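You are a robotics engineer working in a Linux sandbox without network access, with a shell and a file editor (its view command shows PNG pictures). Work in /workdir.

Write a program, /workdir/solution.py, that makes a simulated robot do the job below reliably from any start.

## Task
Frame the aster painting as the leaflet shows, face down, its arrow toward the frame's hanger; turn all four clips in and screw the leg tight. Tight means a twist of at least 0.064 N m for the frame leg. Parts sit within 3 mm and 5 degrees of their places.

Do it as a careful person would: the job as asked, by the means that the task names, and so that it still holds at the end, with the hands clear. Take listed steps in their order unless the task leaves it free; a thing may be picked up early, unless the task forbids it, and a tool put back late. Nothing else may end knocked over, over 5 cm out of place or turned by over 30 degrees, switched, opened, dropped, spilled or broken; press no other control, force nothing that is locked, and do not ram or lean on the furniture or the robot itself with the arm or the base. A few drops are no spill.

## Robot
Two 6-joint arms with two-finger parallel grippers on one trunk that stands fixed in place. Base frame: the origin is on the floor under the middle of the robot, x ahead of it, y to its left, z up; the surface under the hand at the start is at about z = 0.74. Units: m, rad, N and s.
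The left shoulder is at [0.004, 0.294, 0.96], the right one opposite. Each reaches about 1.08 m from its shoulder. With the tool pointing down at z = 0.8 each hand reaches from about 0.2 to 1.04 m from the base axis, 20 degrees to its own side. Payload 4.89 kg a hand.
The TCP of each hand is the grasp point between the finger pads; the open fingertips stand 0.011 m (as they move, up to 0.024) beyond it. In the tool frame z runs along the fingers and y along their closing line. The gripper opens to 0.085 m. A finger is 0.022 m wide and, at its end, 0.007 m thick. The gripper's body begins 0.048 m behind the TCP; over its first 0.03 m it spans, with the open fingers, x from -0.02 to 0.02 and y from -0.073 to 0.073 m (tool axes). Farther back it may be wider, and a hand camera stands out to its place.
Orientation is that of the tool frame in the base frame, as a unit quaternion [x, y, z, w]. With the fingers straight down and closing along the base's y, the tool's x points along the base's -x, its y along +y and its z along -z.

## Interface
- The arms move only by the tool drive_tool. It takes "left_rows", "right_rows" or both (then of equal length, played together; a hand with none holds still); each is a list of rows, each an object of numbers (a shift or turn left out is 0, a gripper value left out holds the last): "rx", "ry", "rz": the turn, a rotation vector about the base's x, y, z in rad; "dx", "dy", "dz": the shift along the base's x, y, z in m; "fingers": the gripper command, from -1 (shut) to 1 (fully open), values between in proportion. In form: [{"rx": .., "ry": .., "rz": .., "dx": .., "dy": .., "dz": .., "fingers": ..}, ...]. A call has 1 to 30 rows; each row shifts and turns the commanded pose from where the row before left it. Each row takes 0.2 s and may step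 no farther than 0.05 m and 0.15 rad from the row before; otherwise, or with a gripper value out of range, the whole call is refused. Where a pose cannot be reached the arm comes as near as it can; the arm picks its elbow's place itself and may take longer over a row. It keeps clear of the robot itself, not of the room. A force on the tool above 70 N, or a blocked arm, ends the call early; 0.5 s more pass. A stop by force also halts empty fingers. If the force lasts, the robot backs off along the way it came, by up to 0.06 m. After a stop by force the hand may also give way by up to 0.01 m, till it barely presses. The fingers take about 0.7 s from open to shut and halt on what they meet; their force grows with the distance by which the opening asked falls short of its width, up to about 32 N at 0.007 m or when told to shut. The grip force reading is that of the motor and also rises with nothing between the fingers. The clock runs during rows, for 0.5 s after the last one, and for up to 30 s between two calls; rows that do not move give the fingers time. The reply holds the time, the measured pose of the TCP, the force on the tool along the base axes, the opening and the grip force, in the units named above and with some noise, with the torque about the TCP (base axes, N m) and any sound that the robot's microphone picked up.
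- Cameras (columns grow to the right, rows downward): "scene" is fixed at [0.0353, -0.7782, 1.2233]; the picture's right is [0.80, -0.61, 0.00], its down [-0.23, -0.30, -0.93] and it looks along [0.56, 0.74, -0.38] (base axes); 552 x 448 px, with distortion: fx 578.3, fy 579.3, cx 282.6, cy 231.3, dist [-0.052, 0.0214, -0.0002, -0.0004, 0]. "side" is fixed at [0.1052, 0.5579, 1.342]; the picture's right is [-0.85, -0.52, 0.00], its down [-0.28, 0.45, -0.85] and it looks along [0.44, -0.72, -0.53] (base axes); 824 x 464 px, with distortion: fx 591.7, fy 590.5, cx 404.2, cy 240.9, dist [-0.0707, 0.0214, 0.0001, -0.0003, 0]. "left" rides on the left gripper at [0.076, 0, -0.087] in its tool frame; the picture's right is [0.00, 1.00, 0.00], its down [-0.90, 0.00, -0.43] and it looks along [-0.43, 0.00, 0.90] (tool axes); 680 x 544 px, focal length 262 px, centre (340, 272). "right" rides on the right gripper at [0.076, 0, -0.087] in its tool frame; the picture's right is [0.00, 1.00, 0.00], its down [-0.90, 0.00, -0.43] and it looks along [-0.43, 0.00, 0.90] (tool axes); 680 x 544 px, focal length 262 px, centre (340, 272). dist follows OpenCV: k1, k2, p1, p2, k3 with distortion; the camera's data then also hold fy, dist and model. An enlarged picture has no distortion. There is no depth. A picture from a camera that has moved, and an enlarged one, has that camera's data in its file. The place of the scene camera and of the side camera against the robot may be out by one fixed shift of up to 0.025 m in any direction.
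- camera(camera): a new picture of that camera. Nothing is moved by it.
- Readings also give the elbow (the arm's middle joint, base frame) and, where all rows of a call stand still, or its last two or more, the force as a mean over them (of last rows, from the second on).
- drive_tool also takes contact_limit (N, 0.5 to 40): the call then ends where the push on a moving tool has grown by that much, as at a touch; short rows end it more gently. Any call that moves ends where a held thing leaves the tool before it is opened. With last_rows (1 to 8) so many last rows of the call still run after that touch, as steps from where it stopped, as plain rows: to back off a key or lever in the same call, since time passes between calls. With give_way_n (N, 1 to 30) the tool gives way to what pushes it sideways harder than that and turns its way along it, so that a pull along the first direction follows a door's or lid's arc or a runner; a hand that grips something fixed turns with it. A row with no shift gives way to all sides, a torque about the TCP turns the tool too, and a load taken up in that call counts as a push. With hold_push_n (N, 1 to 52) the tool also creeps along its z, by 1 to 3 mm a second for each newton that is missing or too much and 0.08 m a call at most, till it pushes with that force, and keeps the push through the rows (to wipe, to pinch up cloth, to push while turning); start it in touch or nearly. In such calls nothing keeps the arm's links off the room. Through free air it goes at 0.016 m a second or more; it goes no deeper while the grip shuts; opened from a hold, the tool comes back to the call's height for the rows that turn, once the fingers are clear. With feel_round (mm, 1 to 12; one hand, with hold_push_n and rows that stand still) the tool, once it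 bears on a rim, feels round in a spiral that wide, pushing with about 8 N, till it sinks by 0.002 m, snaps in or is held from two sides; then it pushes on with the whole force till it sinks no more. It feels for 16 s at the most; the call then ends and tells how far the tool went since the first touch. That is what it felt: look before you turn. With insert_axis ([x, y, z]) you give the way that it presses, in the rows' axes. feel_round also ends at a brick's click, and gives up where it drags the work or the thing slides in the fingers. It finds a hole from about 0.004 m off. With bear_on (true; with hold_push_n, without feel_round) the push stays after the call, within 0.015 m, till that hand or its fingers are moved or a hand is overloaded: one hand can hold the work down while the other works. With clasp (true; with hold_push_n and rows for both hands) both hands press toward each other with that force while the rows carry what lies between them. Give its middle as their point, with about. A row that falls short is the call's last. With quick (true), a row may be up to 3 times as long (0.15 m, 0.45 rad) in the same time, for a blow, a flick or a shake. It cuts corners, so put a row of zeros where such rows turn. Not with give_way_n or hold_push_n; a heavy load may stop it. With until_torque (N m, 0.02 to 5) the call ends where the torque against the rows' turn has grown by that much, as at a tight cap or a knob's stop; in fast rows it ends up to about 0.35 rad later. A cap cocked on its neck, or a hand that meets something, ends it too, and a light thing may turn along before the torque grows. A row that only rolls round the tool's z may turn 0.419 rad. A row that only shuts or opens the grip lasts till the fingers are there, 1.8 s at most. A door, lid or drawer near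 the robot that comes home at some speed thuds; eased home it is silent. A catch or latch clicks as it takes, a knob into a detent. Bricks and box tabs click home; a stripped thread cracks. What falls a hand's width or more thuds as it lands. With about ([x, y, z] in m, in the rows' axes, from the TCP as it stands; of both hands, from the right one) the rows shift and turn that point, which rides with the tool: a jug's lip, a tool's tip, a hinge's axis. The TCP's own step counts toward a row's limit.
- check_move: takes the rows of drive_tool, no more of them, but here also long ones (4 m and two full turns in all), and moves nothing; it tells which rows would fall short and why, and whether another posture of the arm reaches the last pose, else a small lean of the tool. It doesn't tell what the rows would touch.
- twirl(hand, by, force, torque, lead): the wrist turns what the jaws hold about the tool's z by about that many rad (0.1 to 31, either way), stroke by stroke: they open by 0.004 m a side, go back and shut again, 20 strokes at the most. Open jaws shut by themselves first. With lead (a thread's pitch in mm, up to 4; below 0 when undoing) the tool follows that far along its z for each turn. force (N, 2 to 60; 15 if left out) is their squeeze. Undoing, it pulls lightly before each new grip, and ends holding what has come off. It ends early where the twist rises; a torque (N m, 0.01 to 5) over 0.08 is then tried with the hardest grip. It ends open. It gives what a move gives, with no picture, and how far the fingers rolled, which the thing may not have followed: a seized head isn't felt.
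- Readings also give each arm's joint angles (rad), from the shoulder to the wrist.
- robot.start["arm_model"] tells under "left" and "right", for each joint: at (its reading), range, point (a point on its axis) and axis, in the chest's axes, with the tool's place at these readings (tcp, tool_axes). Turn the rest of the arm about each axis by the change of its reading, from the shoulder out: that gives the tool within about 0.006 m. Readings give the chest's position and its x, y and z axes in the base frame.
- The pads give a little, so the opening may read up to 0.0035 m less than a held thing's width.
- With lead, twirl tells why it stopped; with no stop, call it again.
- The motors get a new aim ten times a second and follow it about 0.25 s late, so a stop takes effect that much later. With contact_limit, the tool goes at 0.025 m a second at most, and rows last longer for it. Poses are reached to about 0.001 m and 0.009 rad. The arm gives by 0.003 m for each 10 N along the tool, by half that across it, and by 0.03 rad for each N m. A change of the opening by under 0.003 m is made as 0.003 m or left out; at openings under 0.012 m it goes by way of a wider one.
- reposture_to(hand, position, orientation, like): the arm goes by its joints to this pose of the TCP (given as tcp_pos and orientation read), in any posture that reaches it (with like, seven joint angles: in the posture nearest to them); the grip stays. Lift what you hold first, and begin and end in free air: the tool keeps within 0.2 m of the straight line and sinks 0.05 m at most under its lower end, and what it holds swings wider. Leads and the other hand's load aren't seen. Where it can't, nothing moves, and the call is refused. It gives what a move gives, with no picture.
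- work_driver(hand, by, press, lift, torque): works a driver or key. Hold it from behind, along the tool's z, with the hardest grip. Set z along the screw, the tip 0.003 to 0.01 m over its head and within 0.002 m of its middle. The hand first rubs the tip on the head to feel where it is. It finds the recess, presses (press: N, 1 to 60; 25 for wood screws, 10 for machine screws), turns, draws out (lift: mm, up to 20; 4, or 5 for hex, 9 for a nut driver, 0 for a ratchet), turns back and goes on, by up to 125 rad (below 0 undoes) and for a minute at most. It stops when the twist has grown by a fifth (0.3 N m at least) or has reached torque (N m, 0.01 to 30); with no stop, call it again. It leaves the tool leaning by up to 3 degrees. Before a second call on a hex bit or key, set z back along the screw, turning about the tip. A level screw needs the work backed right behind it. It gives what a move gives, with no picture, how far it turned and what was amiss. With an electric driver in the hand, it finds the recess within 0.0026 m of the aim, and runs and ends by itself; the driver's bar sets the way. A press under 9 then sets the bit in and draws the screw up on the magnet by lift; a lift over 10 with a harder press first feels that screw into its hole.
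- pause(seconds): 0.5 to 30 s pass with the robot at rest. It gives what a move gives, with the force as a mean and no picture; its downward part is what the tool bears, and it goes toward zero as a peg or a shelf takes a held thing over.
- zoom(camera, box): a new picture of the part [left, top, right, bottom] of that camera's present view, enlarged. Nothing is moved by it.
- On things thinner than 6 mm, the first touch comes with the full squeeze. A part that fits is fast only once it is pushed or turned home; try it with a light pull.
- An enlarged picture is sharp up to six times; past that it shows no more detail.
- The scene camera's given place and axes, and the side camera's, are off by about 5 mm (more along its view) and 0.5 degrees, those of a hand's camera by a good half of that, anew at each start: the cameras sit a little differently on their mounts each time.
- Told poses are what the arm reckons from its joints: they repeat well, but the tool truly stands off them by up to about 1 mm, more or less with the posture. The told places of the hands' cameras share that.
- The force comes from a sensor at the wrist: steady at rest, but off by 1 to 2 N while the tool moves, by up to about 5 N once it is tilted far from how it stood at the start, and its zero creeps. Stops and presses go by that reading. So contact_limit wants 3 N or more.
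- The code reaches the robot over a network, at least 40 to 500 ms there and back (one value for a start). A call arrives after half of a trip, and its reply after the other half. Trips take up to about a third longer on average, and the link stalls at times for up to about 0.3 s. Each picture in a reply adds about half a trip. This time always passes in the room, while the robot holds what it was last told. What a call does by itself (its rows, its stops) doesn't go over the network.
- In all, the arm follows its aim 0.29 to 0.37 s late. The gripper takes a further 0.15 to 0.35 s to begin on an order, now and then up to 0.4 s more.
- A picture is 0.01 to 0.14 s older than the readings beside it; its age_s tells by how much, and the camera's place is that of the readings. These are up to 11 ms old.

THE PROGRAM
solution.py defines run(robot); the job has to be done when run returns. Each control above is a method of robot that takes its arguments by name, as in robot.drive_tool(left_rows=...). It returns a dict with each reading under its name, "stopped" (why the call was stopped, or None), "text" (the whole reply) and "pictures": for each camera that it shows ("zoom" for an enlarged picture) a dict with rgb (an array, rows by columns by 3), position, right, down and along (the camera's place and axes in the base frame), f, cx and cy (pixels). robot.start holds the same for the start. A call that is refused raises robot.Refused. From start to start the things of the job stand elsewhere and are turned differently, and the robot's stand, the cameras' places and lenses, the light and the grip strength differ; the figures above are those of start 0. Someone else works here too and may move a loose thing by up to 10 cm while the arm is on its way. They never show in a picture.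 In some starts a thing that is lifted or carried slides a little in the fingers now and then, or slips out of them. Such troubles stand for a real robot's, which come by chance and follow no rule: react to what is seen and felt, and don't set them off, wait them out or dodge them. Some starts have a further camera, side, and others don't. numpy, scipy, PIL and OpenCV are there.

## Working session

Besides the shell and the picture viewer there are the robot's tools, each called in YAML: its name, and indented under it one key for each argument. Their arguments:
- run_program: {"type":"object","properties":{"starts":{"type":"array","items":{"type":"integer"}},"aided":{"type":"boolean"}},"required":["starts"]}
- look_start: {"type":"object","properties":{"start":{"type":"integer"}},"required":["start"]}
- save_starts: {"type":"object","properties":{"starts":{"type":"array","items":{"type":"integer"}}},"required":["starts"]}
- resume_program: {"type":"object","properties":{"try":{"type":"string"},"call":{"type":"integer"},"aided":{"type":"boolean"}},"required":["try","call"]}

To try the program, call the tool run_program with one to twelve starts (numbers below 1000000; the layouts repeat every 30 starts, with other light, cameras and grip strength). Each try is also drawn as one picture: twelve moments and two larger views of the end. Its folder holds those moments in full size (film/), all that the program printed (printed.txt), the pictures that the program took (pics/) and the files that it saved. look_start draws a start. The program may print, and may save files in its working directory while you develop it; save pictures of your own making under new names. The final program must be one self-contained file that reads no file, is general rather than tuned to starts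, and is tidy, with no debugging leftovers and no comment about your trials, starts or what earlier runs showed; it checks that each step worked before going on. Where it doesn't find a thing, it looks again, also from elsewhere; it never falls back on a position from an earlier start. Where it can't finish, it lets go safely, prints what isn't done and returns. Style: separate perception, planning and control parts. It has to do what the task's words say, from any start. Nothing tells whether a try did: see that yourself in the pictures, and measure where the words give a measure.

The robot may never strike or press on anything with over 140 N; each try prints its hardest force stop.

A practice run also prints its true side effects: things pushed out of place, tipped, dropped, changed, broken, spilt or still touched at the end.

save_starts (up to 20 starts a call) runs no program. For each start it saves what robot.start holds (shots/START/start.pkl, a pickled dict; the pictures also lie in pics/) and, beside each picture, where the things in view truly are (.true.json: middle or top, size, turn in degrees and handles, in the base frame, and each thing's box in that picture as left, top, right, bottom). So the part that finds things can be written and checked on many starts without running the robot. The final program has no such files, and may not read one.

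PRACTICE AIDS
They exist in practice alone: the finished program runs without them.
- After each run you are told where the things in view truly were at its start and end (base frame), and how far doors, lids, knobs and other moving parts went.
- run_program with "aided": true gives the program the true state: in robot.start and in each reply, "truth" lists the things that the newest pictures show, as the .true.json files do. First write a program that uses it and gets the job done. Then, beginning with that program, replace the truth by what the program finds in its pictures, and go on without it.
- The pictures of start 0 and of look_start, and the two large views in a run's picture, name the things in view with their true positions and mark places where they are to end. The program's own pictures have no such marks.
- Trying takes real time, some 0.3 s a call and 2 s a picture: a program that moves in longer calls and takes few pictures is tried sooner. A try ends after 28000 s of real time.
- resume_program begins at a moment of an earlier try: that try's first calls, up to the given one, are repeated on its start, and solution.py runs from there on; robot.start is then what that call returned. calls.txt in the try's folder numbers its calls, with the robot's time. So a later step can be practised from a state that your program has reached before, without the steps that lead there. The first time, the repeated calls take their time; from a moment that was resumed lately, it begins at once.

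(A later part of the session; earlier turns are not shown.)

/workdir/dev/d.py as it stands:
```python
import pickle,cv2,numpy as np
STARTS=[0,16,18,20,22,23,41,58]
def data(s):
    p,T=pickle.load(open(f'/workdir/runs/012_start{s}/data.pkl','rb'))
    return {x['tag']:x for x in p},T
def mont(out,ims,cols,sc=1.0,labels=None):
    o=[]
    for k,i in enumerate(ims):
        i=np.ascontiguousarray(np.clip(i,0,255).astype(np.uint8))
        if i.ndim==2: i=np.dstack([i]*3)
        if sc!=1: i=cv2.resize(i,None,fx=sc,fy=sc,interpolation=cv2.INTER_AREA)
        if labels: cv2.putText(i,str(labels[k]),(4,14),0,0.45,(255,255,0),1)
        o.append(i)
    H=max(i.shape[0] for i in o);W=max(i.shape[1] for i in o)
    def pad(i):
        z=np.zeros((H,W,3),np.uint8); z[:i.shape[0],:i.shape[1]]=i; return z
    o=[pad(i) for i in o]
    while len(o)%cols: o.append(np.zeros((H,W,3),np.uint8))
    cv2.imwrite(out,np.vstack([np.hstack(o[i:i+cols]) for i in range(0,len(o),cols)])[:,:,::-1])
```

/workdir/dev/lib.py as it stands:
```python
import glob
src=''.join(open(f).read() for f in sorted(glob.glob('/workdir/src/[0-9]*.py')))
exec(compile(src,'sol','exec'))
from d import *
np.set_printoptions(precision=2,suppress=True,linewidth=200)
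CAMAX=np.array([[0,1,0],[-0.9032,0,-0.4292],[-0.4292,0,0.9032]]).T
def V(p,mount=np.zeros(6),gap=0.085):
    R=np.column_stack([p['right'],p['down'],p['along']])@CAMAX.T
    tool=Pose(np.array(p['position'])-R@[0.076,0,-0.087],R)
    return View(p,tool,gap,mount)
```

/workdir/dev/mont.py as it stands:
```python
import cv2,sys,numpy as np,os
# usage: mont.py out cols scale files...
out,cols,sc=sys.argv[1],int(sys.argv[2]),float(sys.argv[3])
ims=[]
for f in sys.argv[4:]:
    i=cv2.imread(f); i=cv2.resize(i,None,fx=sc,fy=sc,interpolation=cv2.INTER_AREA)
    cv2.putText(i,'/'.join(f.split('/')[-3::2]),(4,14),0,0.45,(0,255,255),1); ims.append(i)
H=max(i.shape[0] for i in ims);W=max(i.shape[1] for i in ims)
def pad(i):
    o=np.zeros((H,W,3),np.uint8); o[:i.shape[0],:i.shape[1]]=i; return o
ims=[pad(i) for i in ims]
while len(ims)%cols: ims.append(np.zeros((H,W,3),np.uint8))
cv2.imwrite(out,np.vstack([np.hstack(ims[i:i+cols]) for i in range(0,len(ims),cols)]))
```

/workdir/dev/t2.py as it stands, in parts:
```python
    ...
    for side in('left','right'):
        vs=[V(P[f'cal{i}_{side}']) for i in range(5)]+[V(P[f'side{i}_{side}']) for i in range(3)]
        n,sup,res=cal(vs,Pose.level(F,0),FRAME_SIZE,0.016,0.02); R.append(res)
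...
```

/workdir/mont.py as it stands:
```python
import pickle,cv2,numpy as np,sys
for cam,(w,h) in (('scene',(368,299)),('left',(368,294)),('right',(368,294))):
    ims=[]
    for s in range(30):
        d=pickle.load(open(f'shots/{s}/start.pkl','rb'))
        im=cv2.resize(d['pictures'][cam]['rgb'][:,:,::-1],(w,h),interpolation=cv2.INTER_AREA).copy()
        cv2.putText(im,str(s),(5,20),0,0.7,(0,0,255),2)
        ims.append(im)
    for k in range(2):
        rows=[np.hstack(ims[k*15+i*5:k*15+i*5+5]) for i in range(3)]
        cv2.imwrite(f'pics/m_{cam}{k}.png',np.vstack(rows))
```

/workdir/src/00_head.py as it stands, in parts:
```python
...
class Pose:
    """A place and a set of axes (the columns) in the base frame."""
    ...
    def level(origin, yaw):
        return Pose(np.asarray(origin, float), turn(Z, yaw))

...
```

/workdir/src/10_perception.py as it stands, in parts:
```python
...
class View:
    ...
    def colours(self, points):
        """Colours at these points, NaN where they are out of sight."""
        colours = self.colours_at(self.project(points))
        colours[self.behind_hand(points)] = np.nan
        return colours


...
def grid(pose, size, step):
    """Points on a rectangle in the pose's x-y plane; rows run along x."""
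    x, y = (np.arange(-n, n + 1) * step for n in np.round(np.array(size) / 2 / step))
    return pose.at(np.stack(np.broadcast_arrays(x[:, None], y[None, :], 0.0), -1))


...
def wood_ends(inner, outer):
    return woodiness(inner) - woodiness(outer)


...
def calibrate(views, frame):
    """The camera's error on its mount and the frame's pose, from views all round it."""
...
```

View /workdir/tmp/m1.png

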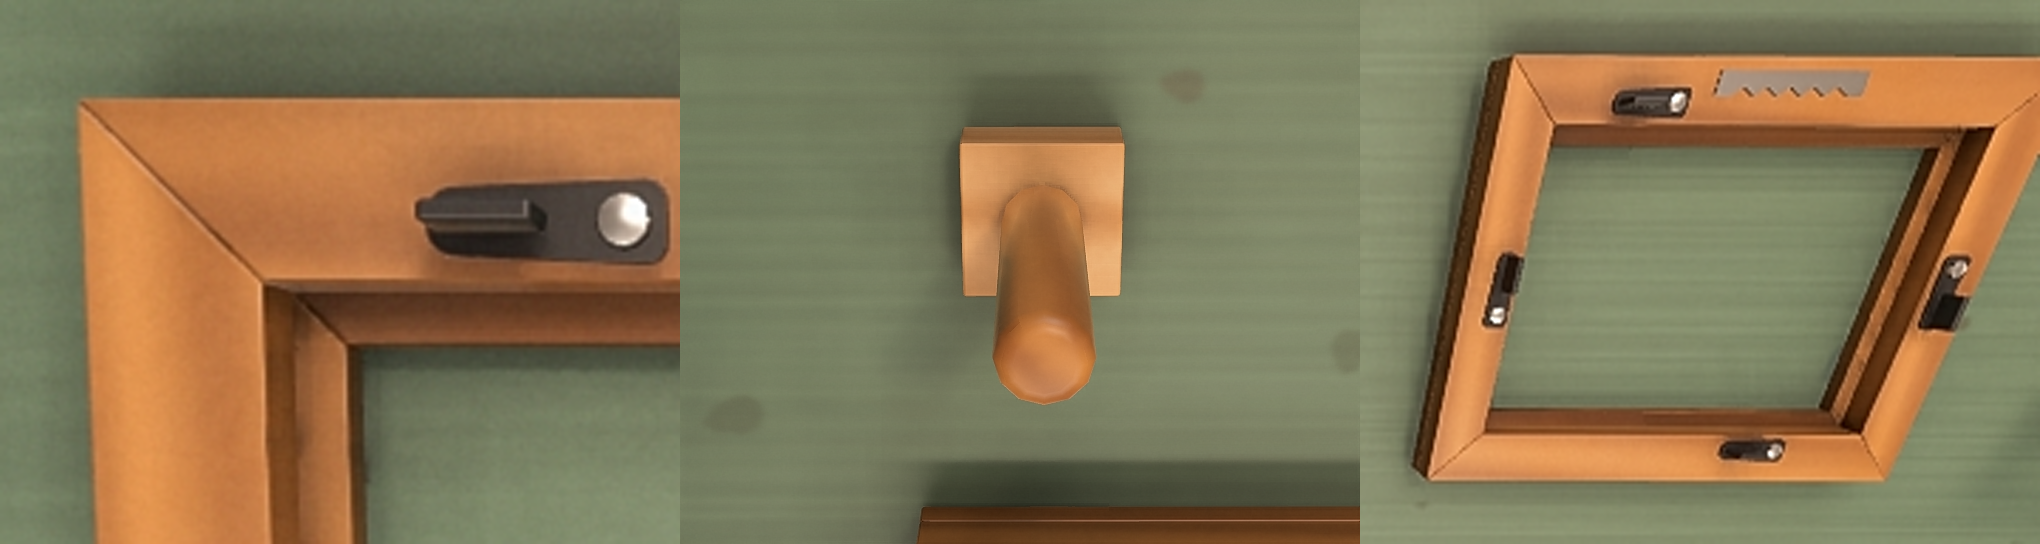

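```bash
cd /workdir/dev; cat > t3.py <<'EOF'
import sys
s=open('t2.py').read()
s=s.replace("R=[]","""
def wood_ends(inner,outer):
    d=(inner[...,0]-inner[...,1])-(outer[...,0]-outer[...,1])
    return d/np.mean(inner[...,:2]+outer[...,:2],axis=(1,2))[:,None]*1.0
R=[]""").replace("+[V(P[f'side{i}_{side}']) for i in range(3)]",sys.argv[1] if len(sys.argv)>1 else '')
exec(s)
EOF
python3 t3.py; python3 t3.py "+[V(P[f'cal{i}z_{side}']) for i in range(5)]" | tail -36
```

```text
0 left [-0.77  0.63] -0.02 -1.4465292712985487 [-2.29  0.47 -1.1 ] [-0.38 -0.06 -0.07] 1.0
0 right [0.31 1.71] 0.01 -0.047775156559612716 [-1.59 -0.69  0.8 ] [0.13 0.02 0.06] 1.0
16 left [-0.15 -0.43] -0.14 0.21837155579147494 [ 2.71 -1.14  1.53] [ 0.02  0.   -0.07] 0.9920424403183024
16 right [-1.51 -1.82] -0.04 0.5694826897685888 [0.44 1.27 4.03] [ 0.04  0.01 -0.2 ] 1.0
18 left [0.38 0.48] 0.05 1.1970457471221347 [-4.39 -1.92 -4.06] [ 0.03 -0.09 -0.02] 0.9893899204244032
18 right [ 1.33 -0.02] 0.18 1.3241050659928186 [-3.62  2.76  0.78] [-0.24  0.02 -0.24] 1.0
20 left [-0.56 -0.91] -0.22 -0.8823314582103425 [ 0.17 -2.4   0.17] [-0.36  0.02  0.18] 1.0
20 right [-0.05  0.88] 0.06 1.163028283791381 [ 0.42 -0.51  1.08] [ 0.18  0.19 -0.37] 1.0
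22 left [-0.21  0.4 ] 0.17 0.006590158894207654 [ 0.83 -3.86  1.98] [ 0.04  0.18 -0.51] 0.9946949602122016
22 right [0.54 0.55] 0.0 0.20615259383452086 [ 1.21 -2.33  3.41] [-0.38  0.33  0.04] 1.0
23 left [0.6  0.37] 0.06 -0.44957901483550783 [ 1.17  0.07 -1.29] [ 0.06 -0.02 -0.07] 1.0
23 right [-0.13 -1.49] -0.21 -0.3712643465096155 [-3.57 -1.29 -1.91] [-0.17 -0.    0.24] 1.0
41 left [ 0.48 -0.59] -0.02 0.020451333938637573 [1.3  1.19 3.73] [ 0.27 -0.31 -0.13] 1.0
41 right [-0.21 -0.23] 0.05 1.2741612481989448 [-1.16  0.36 -2.82] [-0.08  0.02 -0.24] 1.0
58 left [-1.42  0.8 ] 0.19 -0.3181590730172258 [-2.12  1.91  4.89] [0.16 0.45 0.06] 1.0
58 right [-1.75  1.22] 0.13 -0.8478772970370262 [ 2.02 -1.3   2.93] [0.2  0.04 0.23] 1.0
[[ 0.14 -0.02  0.31  0.1 ]
 [ 0.04 -0.08  0.   -0.09]
 [ 0.05 -0.1   0.06 -0.12]
 [ 0.04 -0.11  0.02 -0.03]
 [ 0.12  0.12  0.29 -0.03]]
[[0.18 0.17 0.19 0.23]
 [0.06 0.11 0.07 0.14]
 [0.1  0.05 0.08 0.06]
 [0.07 0.15 0.07 0.1 ]
 [0.13 0.19 0.17 0.11]]
0 left [-0.8   0.63] -0.03 -1.7593432444148993 [-2.31  0.49 -0.92] [-0.37 -0.05 -0.06] 1.0
0 right [0.3  1.72] 0.03 -0.19621499463486017 [-1.61 -0.79  0.81] [0.11 0.02 0.05] 1.0
16 left [-0.18 -0.45] -0.14 -0.23427009549796468 [ 2.69 -1.19  1.85] [ 0.04  0.   -0.06] 0.9951923076923077
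16 right [-1.46 -1.81] -0.05 0.35758884742096564 [0.47 1.28 4.11] [ 0.03  0.   -0.19] 1.0
18 left [0.35 0.4 ] -0.01 0.16799918278618606 [-4.49 -2.08 -3.38] [ 0.06 -0.09  0.06] 0.9904153354632588
18 right [ 1.34 -0.04] 0.17 1.1362700973047122 [-3.68  2.8   0.84] [-0.23  0.02 -0.22] 1.0
20 left [-0.55 -0.89] -0.2 -1.252276639987233 [ 0.09 -2.41  0.46] [-0.34  0.04  0.17] 1.0
20 right [-0.02  0.88] 0.07 0.9805005581567322 [ 0.37 -0.47  1.17] [ 0.19  0.2  -0.38] 1.0
22 left [-0.24  0.39] 0.16 -0.440569657089737 [ 0.87 -3.91  2.24] [ 0.05  0.17 -0.5 ] 0.9951923076923077
22 right [0.53 0.38] -0.1 0.5028497506671443 [ 1.24 -2.2   3.  ] [-0.36  0.29  0.15] 1.0
23 left [0.62 0.36] 0.07 -0.6857277155309535 [ 1.21  0.05 -1.24] [ 0.06 -0.03 -0.08] 1.0
23 right [-0.15 -1.49] -0.18 -0.8166749695618367 [-3.57 -1.38 -1.62] [-0.17 -0.    0.22] 1.0
41 left [ 0.52 -0.61] -0.02 -0.14416739531176764 [1.3  1.21 3.8 ] [ 0.27 -0.32 -0.12] 1.0
41 right [-0.16 -0.24] 0.05 1.1229919477579096 [-1.19  0.41 -2.73] [-0.07  0.02 -0.23] 1.0
58 left [-1.44  0.79] 0.18 -0.5817884232088346 [-2.22  1.88  5.01] [0.16 0.47 0.07] 1.0
58 right [-1.77  1.22] 0.13 -1.0316476228460432 [ 2.07 -1.47  2.95] [0.17 0.04 0.21] 1.0
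[[ 0.17  0.02  0.33  0.12]
 [ 0.08 -0.03  0.06 -0.  ]
 [ 0.08 -0.04  0.12 -0.06]
 [ 0.09 -0.    0.07 -0.03]
 [ 0.14  0.18  0.33 -0.02]
 [-0.05   nan  0.04 -0.11]
 [-0.     nan -0.08 -0.13]
 [-0.01 -0.13 -0.04 -0.11]
 [ 0.01 -0.09 -0.07   nan]
 [-0.02 -0.06  0.04   nan]]
[[0.16 0.15 0.16 0.18]
 [0.09 0.16 0.09 0.16]
 [0.09 0.04 0.09 0.04]
 [0.09 0.1  0.09 0.11]
 [0.11 0.18 0.14 0.12]
 [0.12  nan 0.13 0.09]
 [0.07  nan 0.11 0.14]
 [0.07 0.06 0.06 0.06]
 [0.1  0.09 0.08  nan]
 [0.13 0.08 0.13  nan]]<string>:34: RuntimeWarning: Mean of empty slice
numpy/lib/_nanfunctions_impl.py:2015: RuntimeWarning: Degrees of freedom <= 0 for slice.
  var = nanvar(a, axis=axis, dtype=dtype, out=out, ddof=ddof,
```

```bash
cd /workdir; grep -E "^(left|right) t" runs/007_start1/printed.txt | sed -E 's/ q \[.*\] stop/ stop/; s/ M \[[^]]*\]//' | sed -n 1,52p | cut -c1-170; grep -h "TEXT" runs/0*/printed.txt | cut -c1-260 | sed -E 's/[0-9.-]+/N/g' | sort | uniq -c | sort -rn | head -20
```

```text
right t 3.2 p [ 0.3452 -0.275   0.9998] err [ 0.2  0.  -0.2] F [0.4, 0.6, 0.2] gap 0.0248 0.1 stop None
right t 4.6 p [ 0.3444 -0.2754  0.8921] err [-0.6 -0.4  0.4] F [0.7, 0.7, 0.2] gap 0.0248 0.0 stop None
right t 5.8 p [ 0.345  -0.2749  0.8623] err [0.  0.1 0.6] F [0.4, 0.3, 0.4] gap 0.0248 0.0 stop None
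right t 7.2 p [ 0.3448 -0.2751  0.8616] err [-0.2 -0.1 -0.1] F [0.3, 0.5, 0.8] gap 0.0019 36.6 stop None
right t 8.6 p [ 0.3445 -0.2748  0.882 ] err [-0.5  0.2  0.3] F [-0.1, 0.1, -0.6] gap 0.0019 36.6 stop None
right t 9.6 p [ 0.3447 -0.2748  0.9218] err [-0.3  0.2  0.1] F [-0.1, 0.1, -0.3] gap 0.0019 36.6 stop None
right t 11.5 p [ 0.4495 -0.0348  0.9039] err [-0.5  0.2  0.2] F [-0.2, 0.2, 0.0] gap 0.0019 35.9 stop None
right t 13.7 p [ 0.4492 -0.035   0.8696] err [-0.8  0.  -0.1] F [0.2, 0.6, -0.4] gap 0.0019 36.3 stop None
right t 15.9 p [ 0.4497 -0.0346  0.8697] err [-0.3  0.4  0. ] F [0.3, 0.2, 0.4] gap 0.0019 36.3 stop None
right t 17.8 p [ 0.4502 -0.0322  0.8695] err [ 0.2 -0.2 -0.2] F [0.2, -1.5, 0.5] gap 0.0019 36.8 stop None
right t 19.2 p [ 0.4502 -0.0324  0.8694] err [ 0.2  0.6 -0.3] F [0.0, -1.2, 0.3] gap 0.0019 36.4 stop None
right t 22.2 p [ 0.4438 -0.0328  0.8549] err [0.  0.2 0.1] F [-0.7, -1.7, 0.2] gap 0.0019 36.6 stop None
right t 23.9 p [ 0.4437 -0.0328  0.8548] err [-0.1  0.2  0. ] F [-0.6, -1.7, 0.4] gap 0.0199 0.1 stop None
right t 27.1 p [ 0.4054 -0.0329  0.7961] err [-0.4  0.1  0.3] F [-0.7, -2.0, 0.4] gap 0.0199 0.8 stop None
right t 28.5 p [ 0.4076 -0.0329  0.7959] err [-0.2  0.1  0.1] F [-1.0, -1.3, 0.8] gap 0.0199 0.3 stop None
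right t 31.3 p [ 0.3922 -0.033   0.7959] err [0.4 0.  0.1] F [-0.4, -1.3, 0.6] gap 0.0199 0.2 stop None
right t 32.7 p [ 0.3914 -0.0334  0.8959] err [-0.4 -0.4  0.1] F [-0.5, -1.4, 0.8] gap 0.0199 0.1 stop None
right t 36.0 p [ 0.4507 -0.0329  0.9   ] err [0.7 0.1 0. ] F [0.0, 0.4, 0.0] gap 0.0199 0.0 stop None
right t 38.4 p [ 0.45   -0.2827  0.9993] err [ 0.   0.3 -0.7] F [0.0, 0.2, 0.5] gap 0.0199 0.1 stop None
left t 41.5 p [0.4803 0.2046 1.0004] err [ 0.3 -0.4  0.4] F [0.0, 0.1, 0.4] gap 0.0248 0.1 stop None
left t 43.0 p [0.4801 0.2043 0.8925] err [ 0.1 -0.7  0.8] F [-0.3, 0.5, 0.6] gap 0.0248 0.0 stop None
left t 44.1 p [0.4801 0.2042 0.8629] err [ 0.1 -0.8  1.2] F [-0.5, 0.9, 1.0] gap 0.0248 0.1 stop None
left t 45.7 p [0.4801 0.2042 0.8625] err [ 0.1 -0.8  0.8] F [-0.4, 0.7, 1.1] gap 0.0019 36.2 stop None
left t 47.1 p [0.48   0.2042 0.8821] err [ 0.  -0.8  0.4] F [-0.2, 0.5, -0.1] gap 0.0019 36.8 stop None
left t 48.1 p [0.4798 0.2039 0.9221] err [-0.2 -1.1  0.4] F [-0.1, 0.4, 0.3] gap 0.0019 35.6 stop None
left t 50.1 p [ 0.4499 -0.034   0.9046] err [-0.1 -1.   0.9] F [0.0, 1.2, -0.1] gap 0.0019 35.7 stop None
left t 52.2 p [ 0.45   -0.0338  0.8726] err [ 0.  -0.8  0.9] F [-0.4, 1.4, 0.8] gap 0.0019 36.4 stop None
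left t 54.4 p [ 0.4505 -0.034   0.8724] err [ 0.5 -1.   0.7] F [-0.7, 0.4, 0.4] gap 0.0019 36.7 stop None
left t 56.1 p [ 0.4501 -0.0312  0.8728] err [ 0.1 -1.2  1.1] F [-0.5, -1.8, 0.7] gap 0.0019 36.3 stop None
left t 57.5 p [ 0.45   -0.0315  0.8726] err [ 0.  -0.5  0.9] F [-0.6, -0.6, -0.1] gap 0.0019 36.6 stop None
left t 60.5 p [ 0.4437 -0.0319  0.8574] err [-0.1 -0.9  0.6] F [-0.4, 0.8, -0.7] gap 0.0019 36.1 stop None
left t 62.2 p [ 0.4437 -0.0319  0.8575] err [-0.1 -0.9  0.7] F [-0.5, 0.7, -0.7] gap 0.0199 0.0 stop None
left t 65.4 p [ 0.4056 -0.032   0.7968] err [ 0.3 -1.   1. ] F [0.1, 1.4, -0.6] gap 0.0199 0.2 stop None
left t 66.8 p [ 0.4074 -0.0319  0.7967] err [ 0.1 -0.9  0.9] F [-0.3, 1.2, -0.5] gap 0.0199 0.2 stop None
left t 69.6 p [ 0.3915 -0.0318  0.7964] err [ 0.2 -0.8  0.6] F [0.6, 1.2, -0.8] gap 0.0199 0.0 stop None
left t 71.0 p [ 0.3911 -0.0313  0.8968] err [-0.2 -0.3  1. ] F [-0.6, 1.5, -1.1] gap 0.0199 0.0 stop None
left t 74.2 p [ 0.4501 -0.0315  0.9003] err [ 0.1 -0.5  0.3] F [-0.7, 0.3, 0.3] gap 0.0199 0.1 stop None
left t 76.5 p [0.4502 0.218  1.0001] err [ 0.2 -1.   0.1] F [0.7, 0.8, 0.4] gap 0.0199 0.0 stop None
right t 79.7 p [ 0.4808 -0.2747  0.9995] err [ 0.8  0.3 -0.5] F [-0.1, 0.1, 0.3] gap 0.0248 0.0 stop None
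right t 81.1 p [ 0.4804 -0.2748  0.8915] err [ 0.4  0.2 -0.2] F [0.3, -0.5, 0.5] gap 0.0248 0.1 stop None
right t 82.3 p [ 0.4801 -0.2743  0.8612] err [ 0.1  0.7 -0.5] F [0.2, 0.0, 0.4] gap 0.0248 0.1 stop None
right t 83.9 p [ 0.4799 -0.2742  0.8611] err [-0.1  0.8 -0.6] F [-0.3, 0.0, 0.3] gap 0.0019 36.3 stop None
right t 85.3 p [ 0.4805 -0.2747  0.8817] err [ 0.5  0.3 -0. ] F [-0.2, 0.0, -0.1] gap 0.0019 36.5 stop None
right t 86.3 p [ 0.4804 -0.2746  0.9211] err [ 0.4  0.4 -0.6] F [0.3, 0.3, 0.2] gap 0.0019 36.6 stop None
right t 88.3 p [ 0.4499 -0.0304  0.9032] err [-0.1  0.6 -0.5] F [0.4, 0.1, 0.0] gap 0.0019 36.7 stop None
right t 90.3 p [ 0.4505 -0.0304  0.8731] err [ 0.5  0.6 -0.6] F [-0.2, 0.3, 0.7] gap 0.0019 36.9 stop None
right t 92.5 p [ 0.4504 -0.0303  0.8736] err [ 0.4  0.7 -0.1] F [0.4, 0.0, 0.3] gap 0.0019 36.6 stop None
right t 94.2 p [ 0.4508 -0.0286  0.8738] err [ 0.8 -0.6  0.1] F [-0.2, -2.5, 1.1] gap 0.0019 35.8 stop None
right t 95.6 p [ 0.4507 -0.0285  0.8737] err [0.7 0.5 0. ] F [-0.3, -2.6, 1.1] gap 0.0019 36.4 stop None
right t 98.6 p [ 0.4443 -0.0284  0.8587] err [ 0.5  0.6 -0.1] F [-0.6, -1.4, 1.1] gap 0.0019 36.4 stop None
right t 100.3 p [ 0.4442 -0.0283  0.8585] err [ 0.4  0.7 -0.3] F [-0.7, -1.4, 1.5] gap 0.0199 0.0 stop None
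right t 103.5 p [ 0.4058 -0.0283  0.796 ] err [0.9 0.7 0.2] F [-0.7, -1.4, 1.3] gap 0.0199 0.2 stop None
      1    TEXT ['the right tool went since the first touch: [N, N, N]']
```

```bash
cd /workdir; cat runs/009_start1/printed.txt | cut -c1-330 | grep -v -E "^(left_|chest|right_elbow|left joints)" | tail -62
```

```text
right t 228.2 p [ 0.4777 -0.0303  0.8645] err [ 0.7 -0.3 -0.4] F [0.4, 0.2, 0.2] M [-0.08, 0.02, -0.01] gap 0.0149 42.1 q [0.513, 0.368, 0.0, 1.894, 2.262, 1.567, 0.517] stop None
right t 229.2 p [ 0.4777 -0.0301  0.8388] err [ 0.7 -0.1 -0.1] F [0.4, -0.1, -0.3] M [-0.01, 0.05, -0.01] gap 0.0149 42.7 q [0.513, 0.412, 0.0, 1.915, 2.327, 1.567, 0.517] stop None
   TRUTH frame backboard {'centre': [0.449, -0.03, 0.764], 'yaw': -90.0, 'tilt': 0, 'foot_top_z': [0.76, 0.769]}
   TRUTH frame leg {'centre': [0.477, -0.03, 0.806], 'yaw': -90.0, 'tilt': 0, 'foot_top_z': [0.773, 0.84]}
right t 231.4 p [ 0.478  -0.0297  0.8347] err [1.  0.3 5.8] F [0.5, 0.3, 1.0] M [-0.05, 0.01, -0.02] gap 0.0149 43.0 q [0.513, 0.419, 0.0, 1.918, 2.337, 1.567, 0.517] stop stopped in row 5 (right hand): the force on the tool changed by as much as was asked; the commanded pose now lies on the row's line, as far along as the tool 
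   TRUTH frame backboard {'centre': [0.449, -0.029, 0.764], 'yaw': -90.0, 'tilt': 0, 'foot_top_z': [0.76, 0.769]}
   TRUTH frame leg {'centre': [0.477, -0.03, 0.802], 'yaw': -90.0, 'tilt': 0, 'foot_top_z': [0.769, 0.836]}
right t 243.2 p [ 0.4766 -0.0296  0.8319] err [-1.4  0.1 -2.8] F [0.7, -0.3, 0.9] M [-0.11, 0.0, -0.02] gap 0.0149 42.4 q [0.513, 0.424, 0.0, 1.913, 2.327, 1.566, 0.515] stop stopped in row 5 (right hand): it sank and bears again, or is held from two sides; the commanded pose is now the measured one
   TEXT ['the right tool went since the first touch: [-0.0012, 0.0003, -0.0025]']
   TRUTH frame backboard {'centre': [0.45, -0.029, 0.764], 'yaw': -91.0, 'tilt': 0, 'foot_top_z': [0.76, 0.769]}
   TRUTH frame leg {'centre': [0.476, -0.03, 0.8], 'yaw': -90.0, 'tilt': 0, 'foot_top_z': [0.766, 0.833]}
time_s: 272.6
right_tcp_pos: [0.4767, -0.0293, 0.8318]
right_orientation: [0.0, 1.0, 0.0, -0.009]
right_contact_force: [0.3, 0.2, 0.3]
right_mean force: [0.19, 0.25, 0.31]
right_moment: [-0.03, 0.0, -0.01]
right_finger_gap: 0.0223
right_grasp_force: 0.1
right_joint angles: [0.513, 0.426, 0.0, 1.911, 2.323, 1.562, 0.511]
fingers rolled: 6.283
strokes: 4
   TRUTH frame backboard {'centre': [0.45, -0.029, 0.764], 'yaw': -91.0, 'tilt': 0, 'foot_top_z': [0.76, 0.769]}
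   TRUTH frame leg {'centre': [0.476, -0.029, 0.799], 'yaw': -89.0, 'tilt': 0, 'foot_top_z': [0.765, 0.832]}
   TRUTH picture frame {'centre': [0.45, -0.029, 0.757], 'yaw': -91.0, 'tilt': 0, 'foot_top_z': [0.748, 0.765]}
   TRUTH picture frame drawing board {'centre': [0.42, -0.035, 0.75], 'yaw': -90.0, 'tilt': 0, 'foot_top_z': [0.74, 0.76]}
   TRUTH picture frame leaflet {'centre': [0.709, 0.033, 0.873], 'yaw': -90.0, 'tilt': 0, 'foot_top_z': [0.74, 1.005]}
time_s: 303.3
right_tcp_pos: [0.4774, -0.0302, 0.8321]
right_orientation: [-0.003, 1.0, 0.002, -0.013]
right_contact_force: [0.2, 0.0, 0.0]
right_mean force: [0.39, 0.1, 0.09]
right_moment: [0.01, 0.02, -0.01]
right_finger_gap: 0.0223
right_grasp_force: 0.0
right_joint angles: [0.508, 0.426, 0.0, 1.906, 2.313, 1.553, 0.501]
fingers rolled: 6.283
strokes: 4
   TRUTH frame backboard {'centre': [0.45, -0.03, 0.764], 'yaw': -91.0, 'tilt': 0, 'foot_top_z': [0.76, 0.769]}
   TRUTH frame leg {'centre': [0.476, -0.03, 0.798], 'yaw': -88.0, 'tilt': 0, 'foot_top_z': [0.765, 0.832]}
   TRUTH picture frame {'centre': [0.45, -0.029, 0.757], 'yaw': -91.0, 'tilt': 0, 'foot_top_z': [0.748, 0.765]}
   TRUTH picture frame drawing board {'centre': [0.42, -0.035, 0.75], 'yaw': -90.0, 'tilt': 0, 'foot_top_z': [0.74, 0.76]}
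   TRUTH picture frame leaflet {'centre': [0.709, 0.033, 0.873], 'yaw': -90.0, 'tilt': 0, 'foot_top_z': [0.74, 1.005]}
time_s: 340.6
right_tcp_pos: [0.4771, -0.0296, 0.8326]
right_orientation: [-0.038, 0.999, 0.002, -0.013]
right_contact_force: [0.3, 0.1, 0.0]
right_mean force: [0.35, 0.19, 0.05]
right_moment: [-0.05, 0.02, 0.01]
right_finger_gap: 0.0223
right_grasp_force: 0.0
right_joint angles: [0.51, 0.426, 0.0, 1.906, 2.311, 1.555, 0.435]
fingers rolled: 5.515
strokes: 5
stopped: the twist at the wrist rose to the torque asked for
   TRUTH frame backboard {'centre': [0.45, -0.03, 0.764], 'yaw': -90.0, 'tilt': 0, 'foot_top_z': [0.76, 0.769]}
   TRUTH frame leg {'centre': [0.476, -0.03, 0.797], 'yaw': -81.0, 'tilt': 0, 'foot_top_z': [0.764, 0.831]}
   TRUTH picture frame {'centre': [0.45, -0.029, 0.757], 'yaw': -91.0, 'tilt': 0, 'foot_top_z': [0.748, 0.765]}
   TRUTH picture frame drawing board {'centre': [0.42, -0.035, 0.75], 'yaw': -90.0, 'tilt': 0, 'foot_top_z': [0.74, 0.76]}
   TRUTH picture frame leaflet {'centre': [0.709, 0.033, 0.873], 'yaw': -90.0, 'tilt': 0, 'foot_top_z': [0.74, 1.005]}
```

```bash
cd /workdir/dev; df -h . | tail -1; cat > t4.py <<'EOF'
from lib import *
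ims=[]
for s in (0,18,20):
    P,T=data(s); F=np.array(T['picture frame']['centre']); F[2]=0.764
    M={side:calibrate([V(P[f'cal{i}_{side}']) for i in range(5)],Pose.level(F,0))[0] for side in('left','right')}
    for nm,side,tag,sg in (('acrylic pane','right','side0',-1),('aster painting','right','side0',-1),('aster painting','right','side2',1),('window mount','left','side0',-1),('frame backboard','left','side0',-1)):
        c=np.array(T[nm]['centre'])+[0.004*(nm[0]=='f'),0,0]; z=sg*X; pose=Pose(c,np.column_stack([Z,np.cross(z,Z),z]))
        col=V(P[f'{tag}_{side}'],M[side]).colours(grid(pose,(0.13,0.18),0.0006))
        ims.append(np.nan_to_num(col[::-1]))
mont('../tmp/m1.png',ims,5)
EOF
sed -i 's/^    return woodiness(inner) - woodiness(outer)/    step = inner - outer\n    return (step[..., 0] - step[..., 1]) \/ (inner + outer)[..., :2].mean((1, 2))[:, None]/' ../src/10_perception.py; python3 t4.py; ls ../runs/009_start1/pics ../runs/008_start1/pics | tr '\n' ' '
```

```text
/dev/vda        252G  2.4G   79G   3% /
../runs/008_start1/pics: 138_scene.json 138_scene.png 149_zoom.json 149_zoom.png 161_zoom.json 161_zoom.png 172_zoom.json 172_zoom.png 183_zoom.json 183_zoom.png 189_right.json 189_right.png 191_right.json 191_right.png 192_zoom.json 192_zoom.png 193_zoom.json 193_zoom.png  ../runs/009_start1/pics: 195_zoom.json 195_zoom.png 197_scene.json 197_scene.png 200_zoom.json 200_zoom.png 201_right.json 201_right.png 202_zoom.json 202_zoom.png 204_zoom.json 204_zoom.png 207_zoom.json 207_zoom.png 210_zoom.json 210_zoom.png 213_zoom.json 213_zoom.png 216_zoom.json 216_zoom.png 
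```

View /workdir/tmp/m1.png

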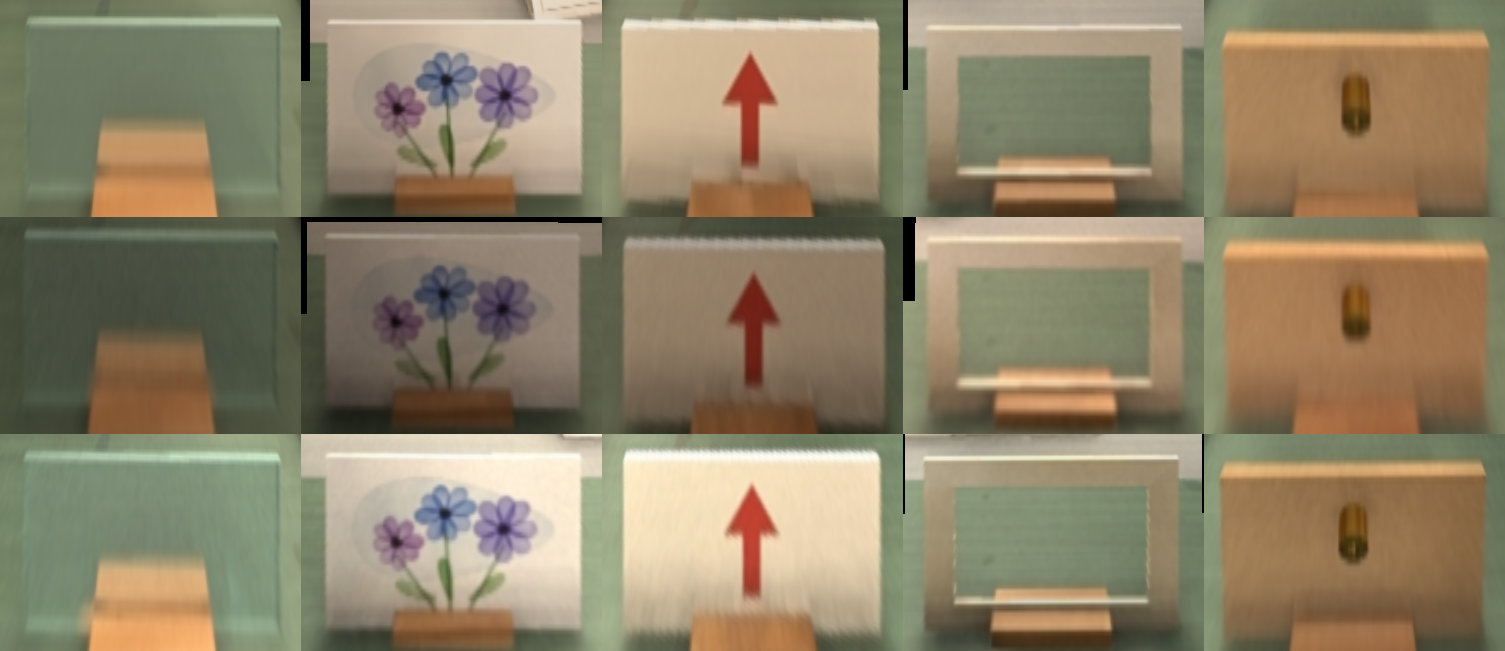

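```bash
cd /workdir; python3 dev/mont.py tmp/m1.png 3 0.7 runs/009_start1/pics/{201_right,202_zoom}.png runs/008_start1/pics/{191_right,192_zoom}.png runs/007_start1/pics/{133_zoom,100_zoom}.png
```

```text
(no output)
```

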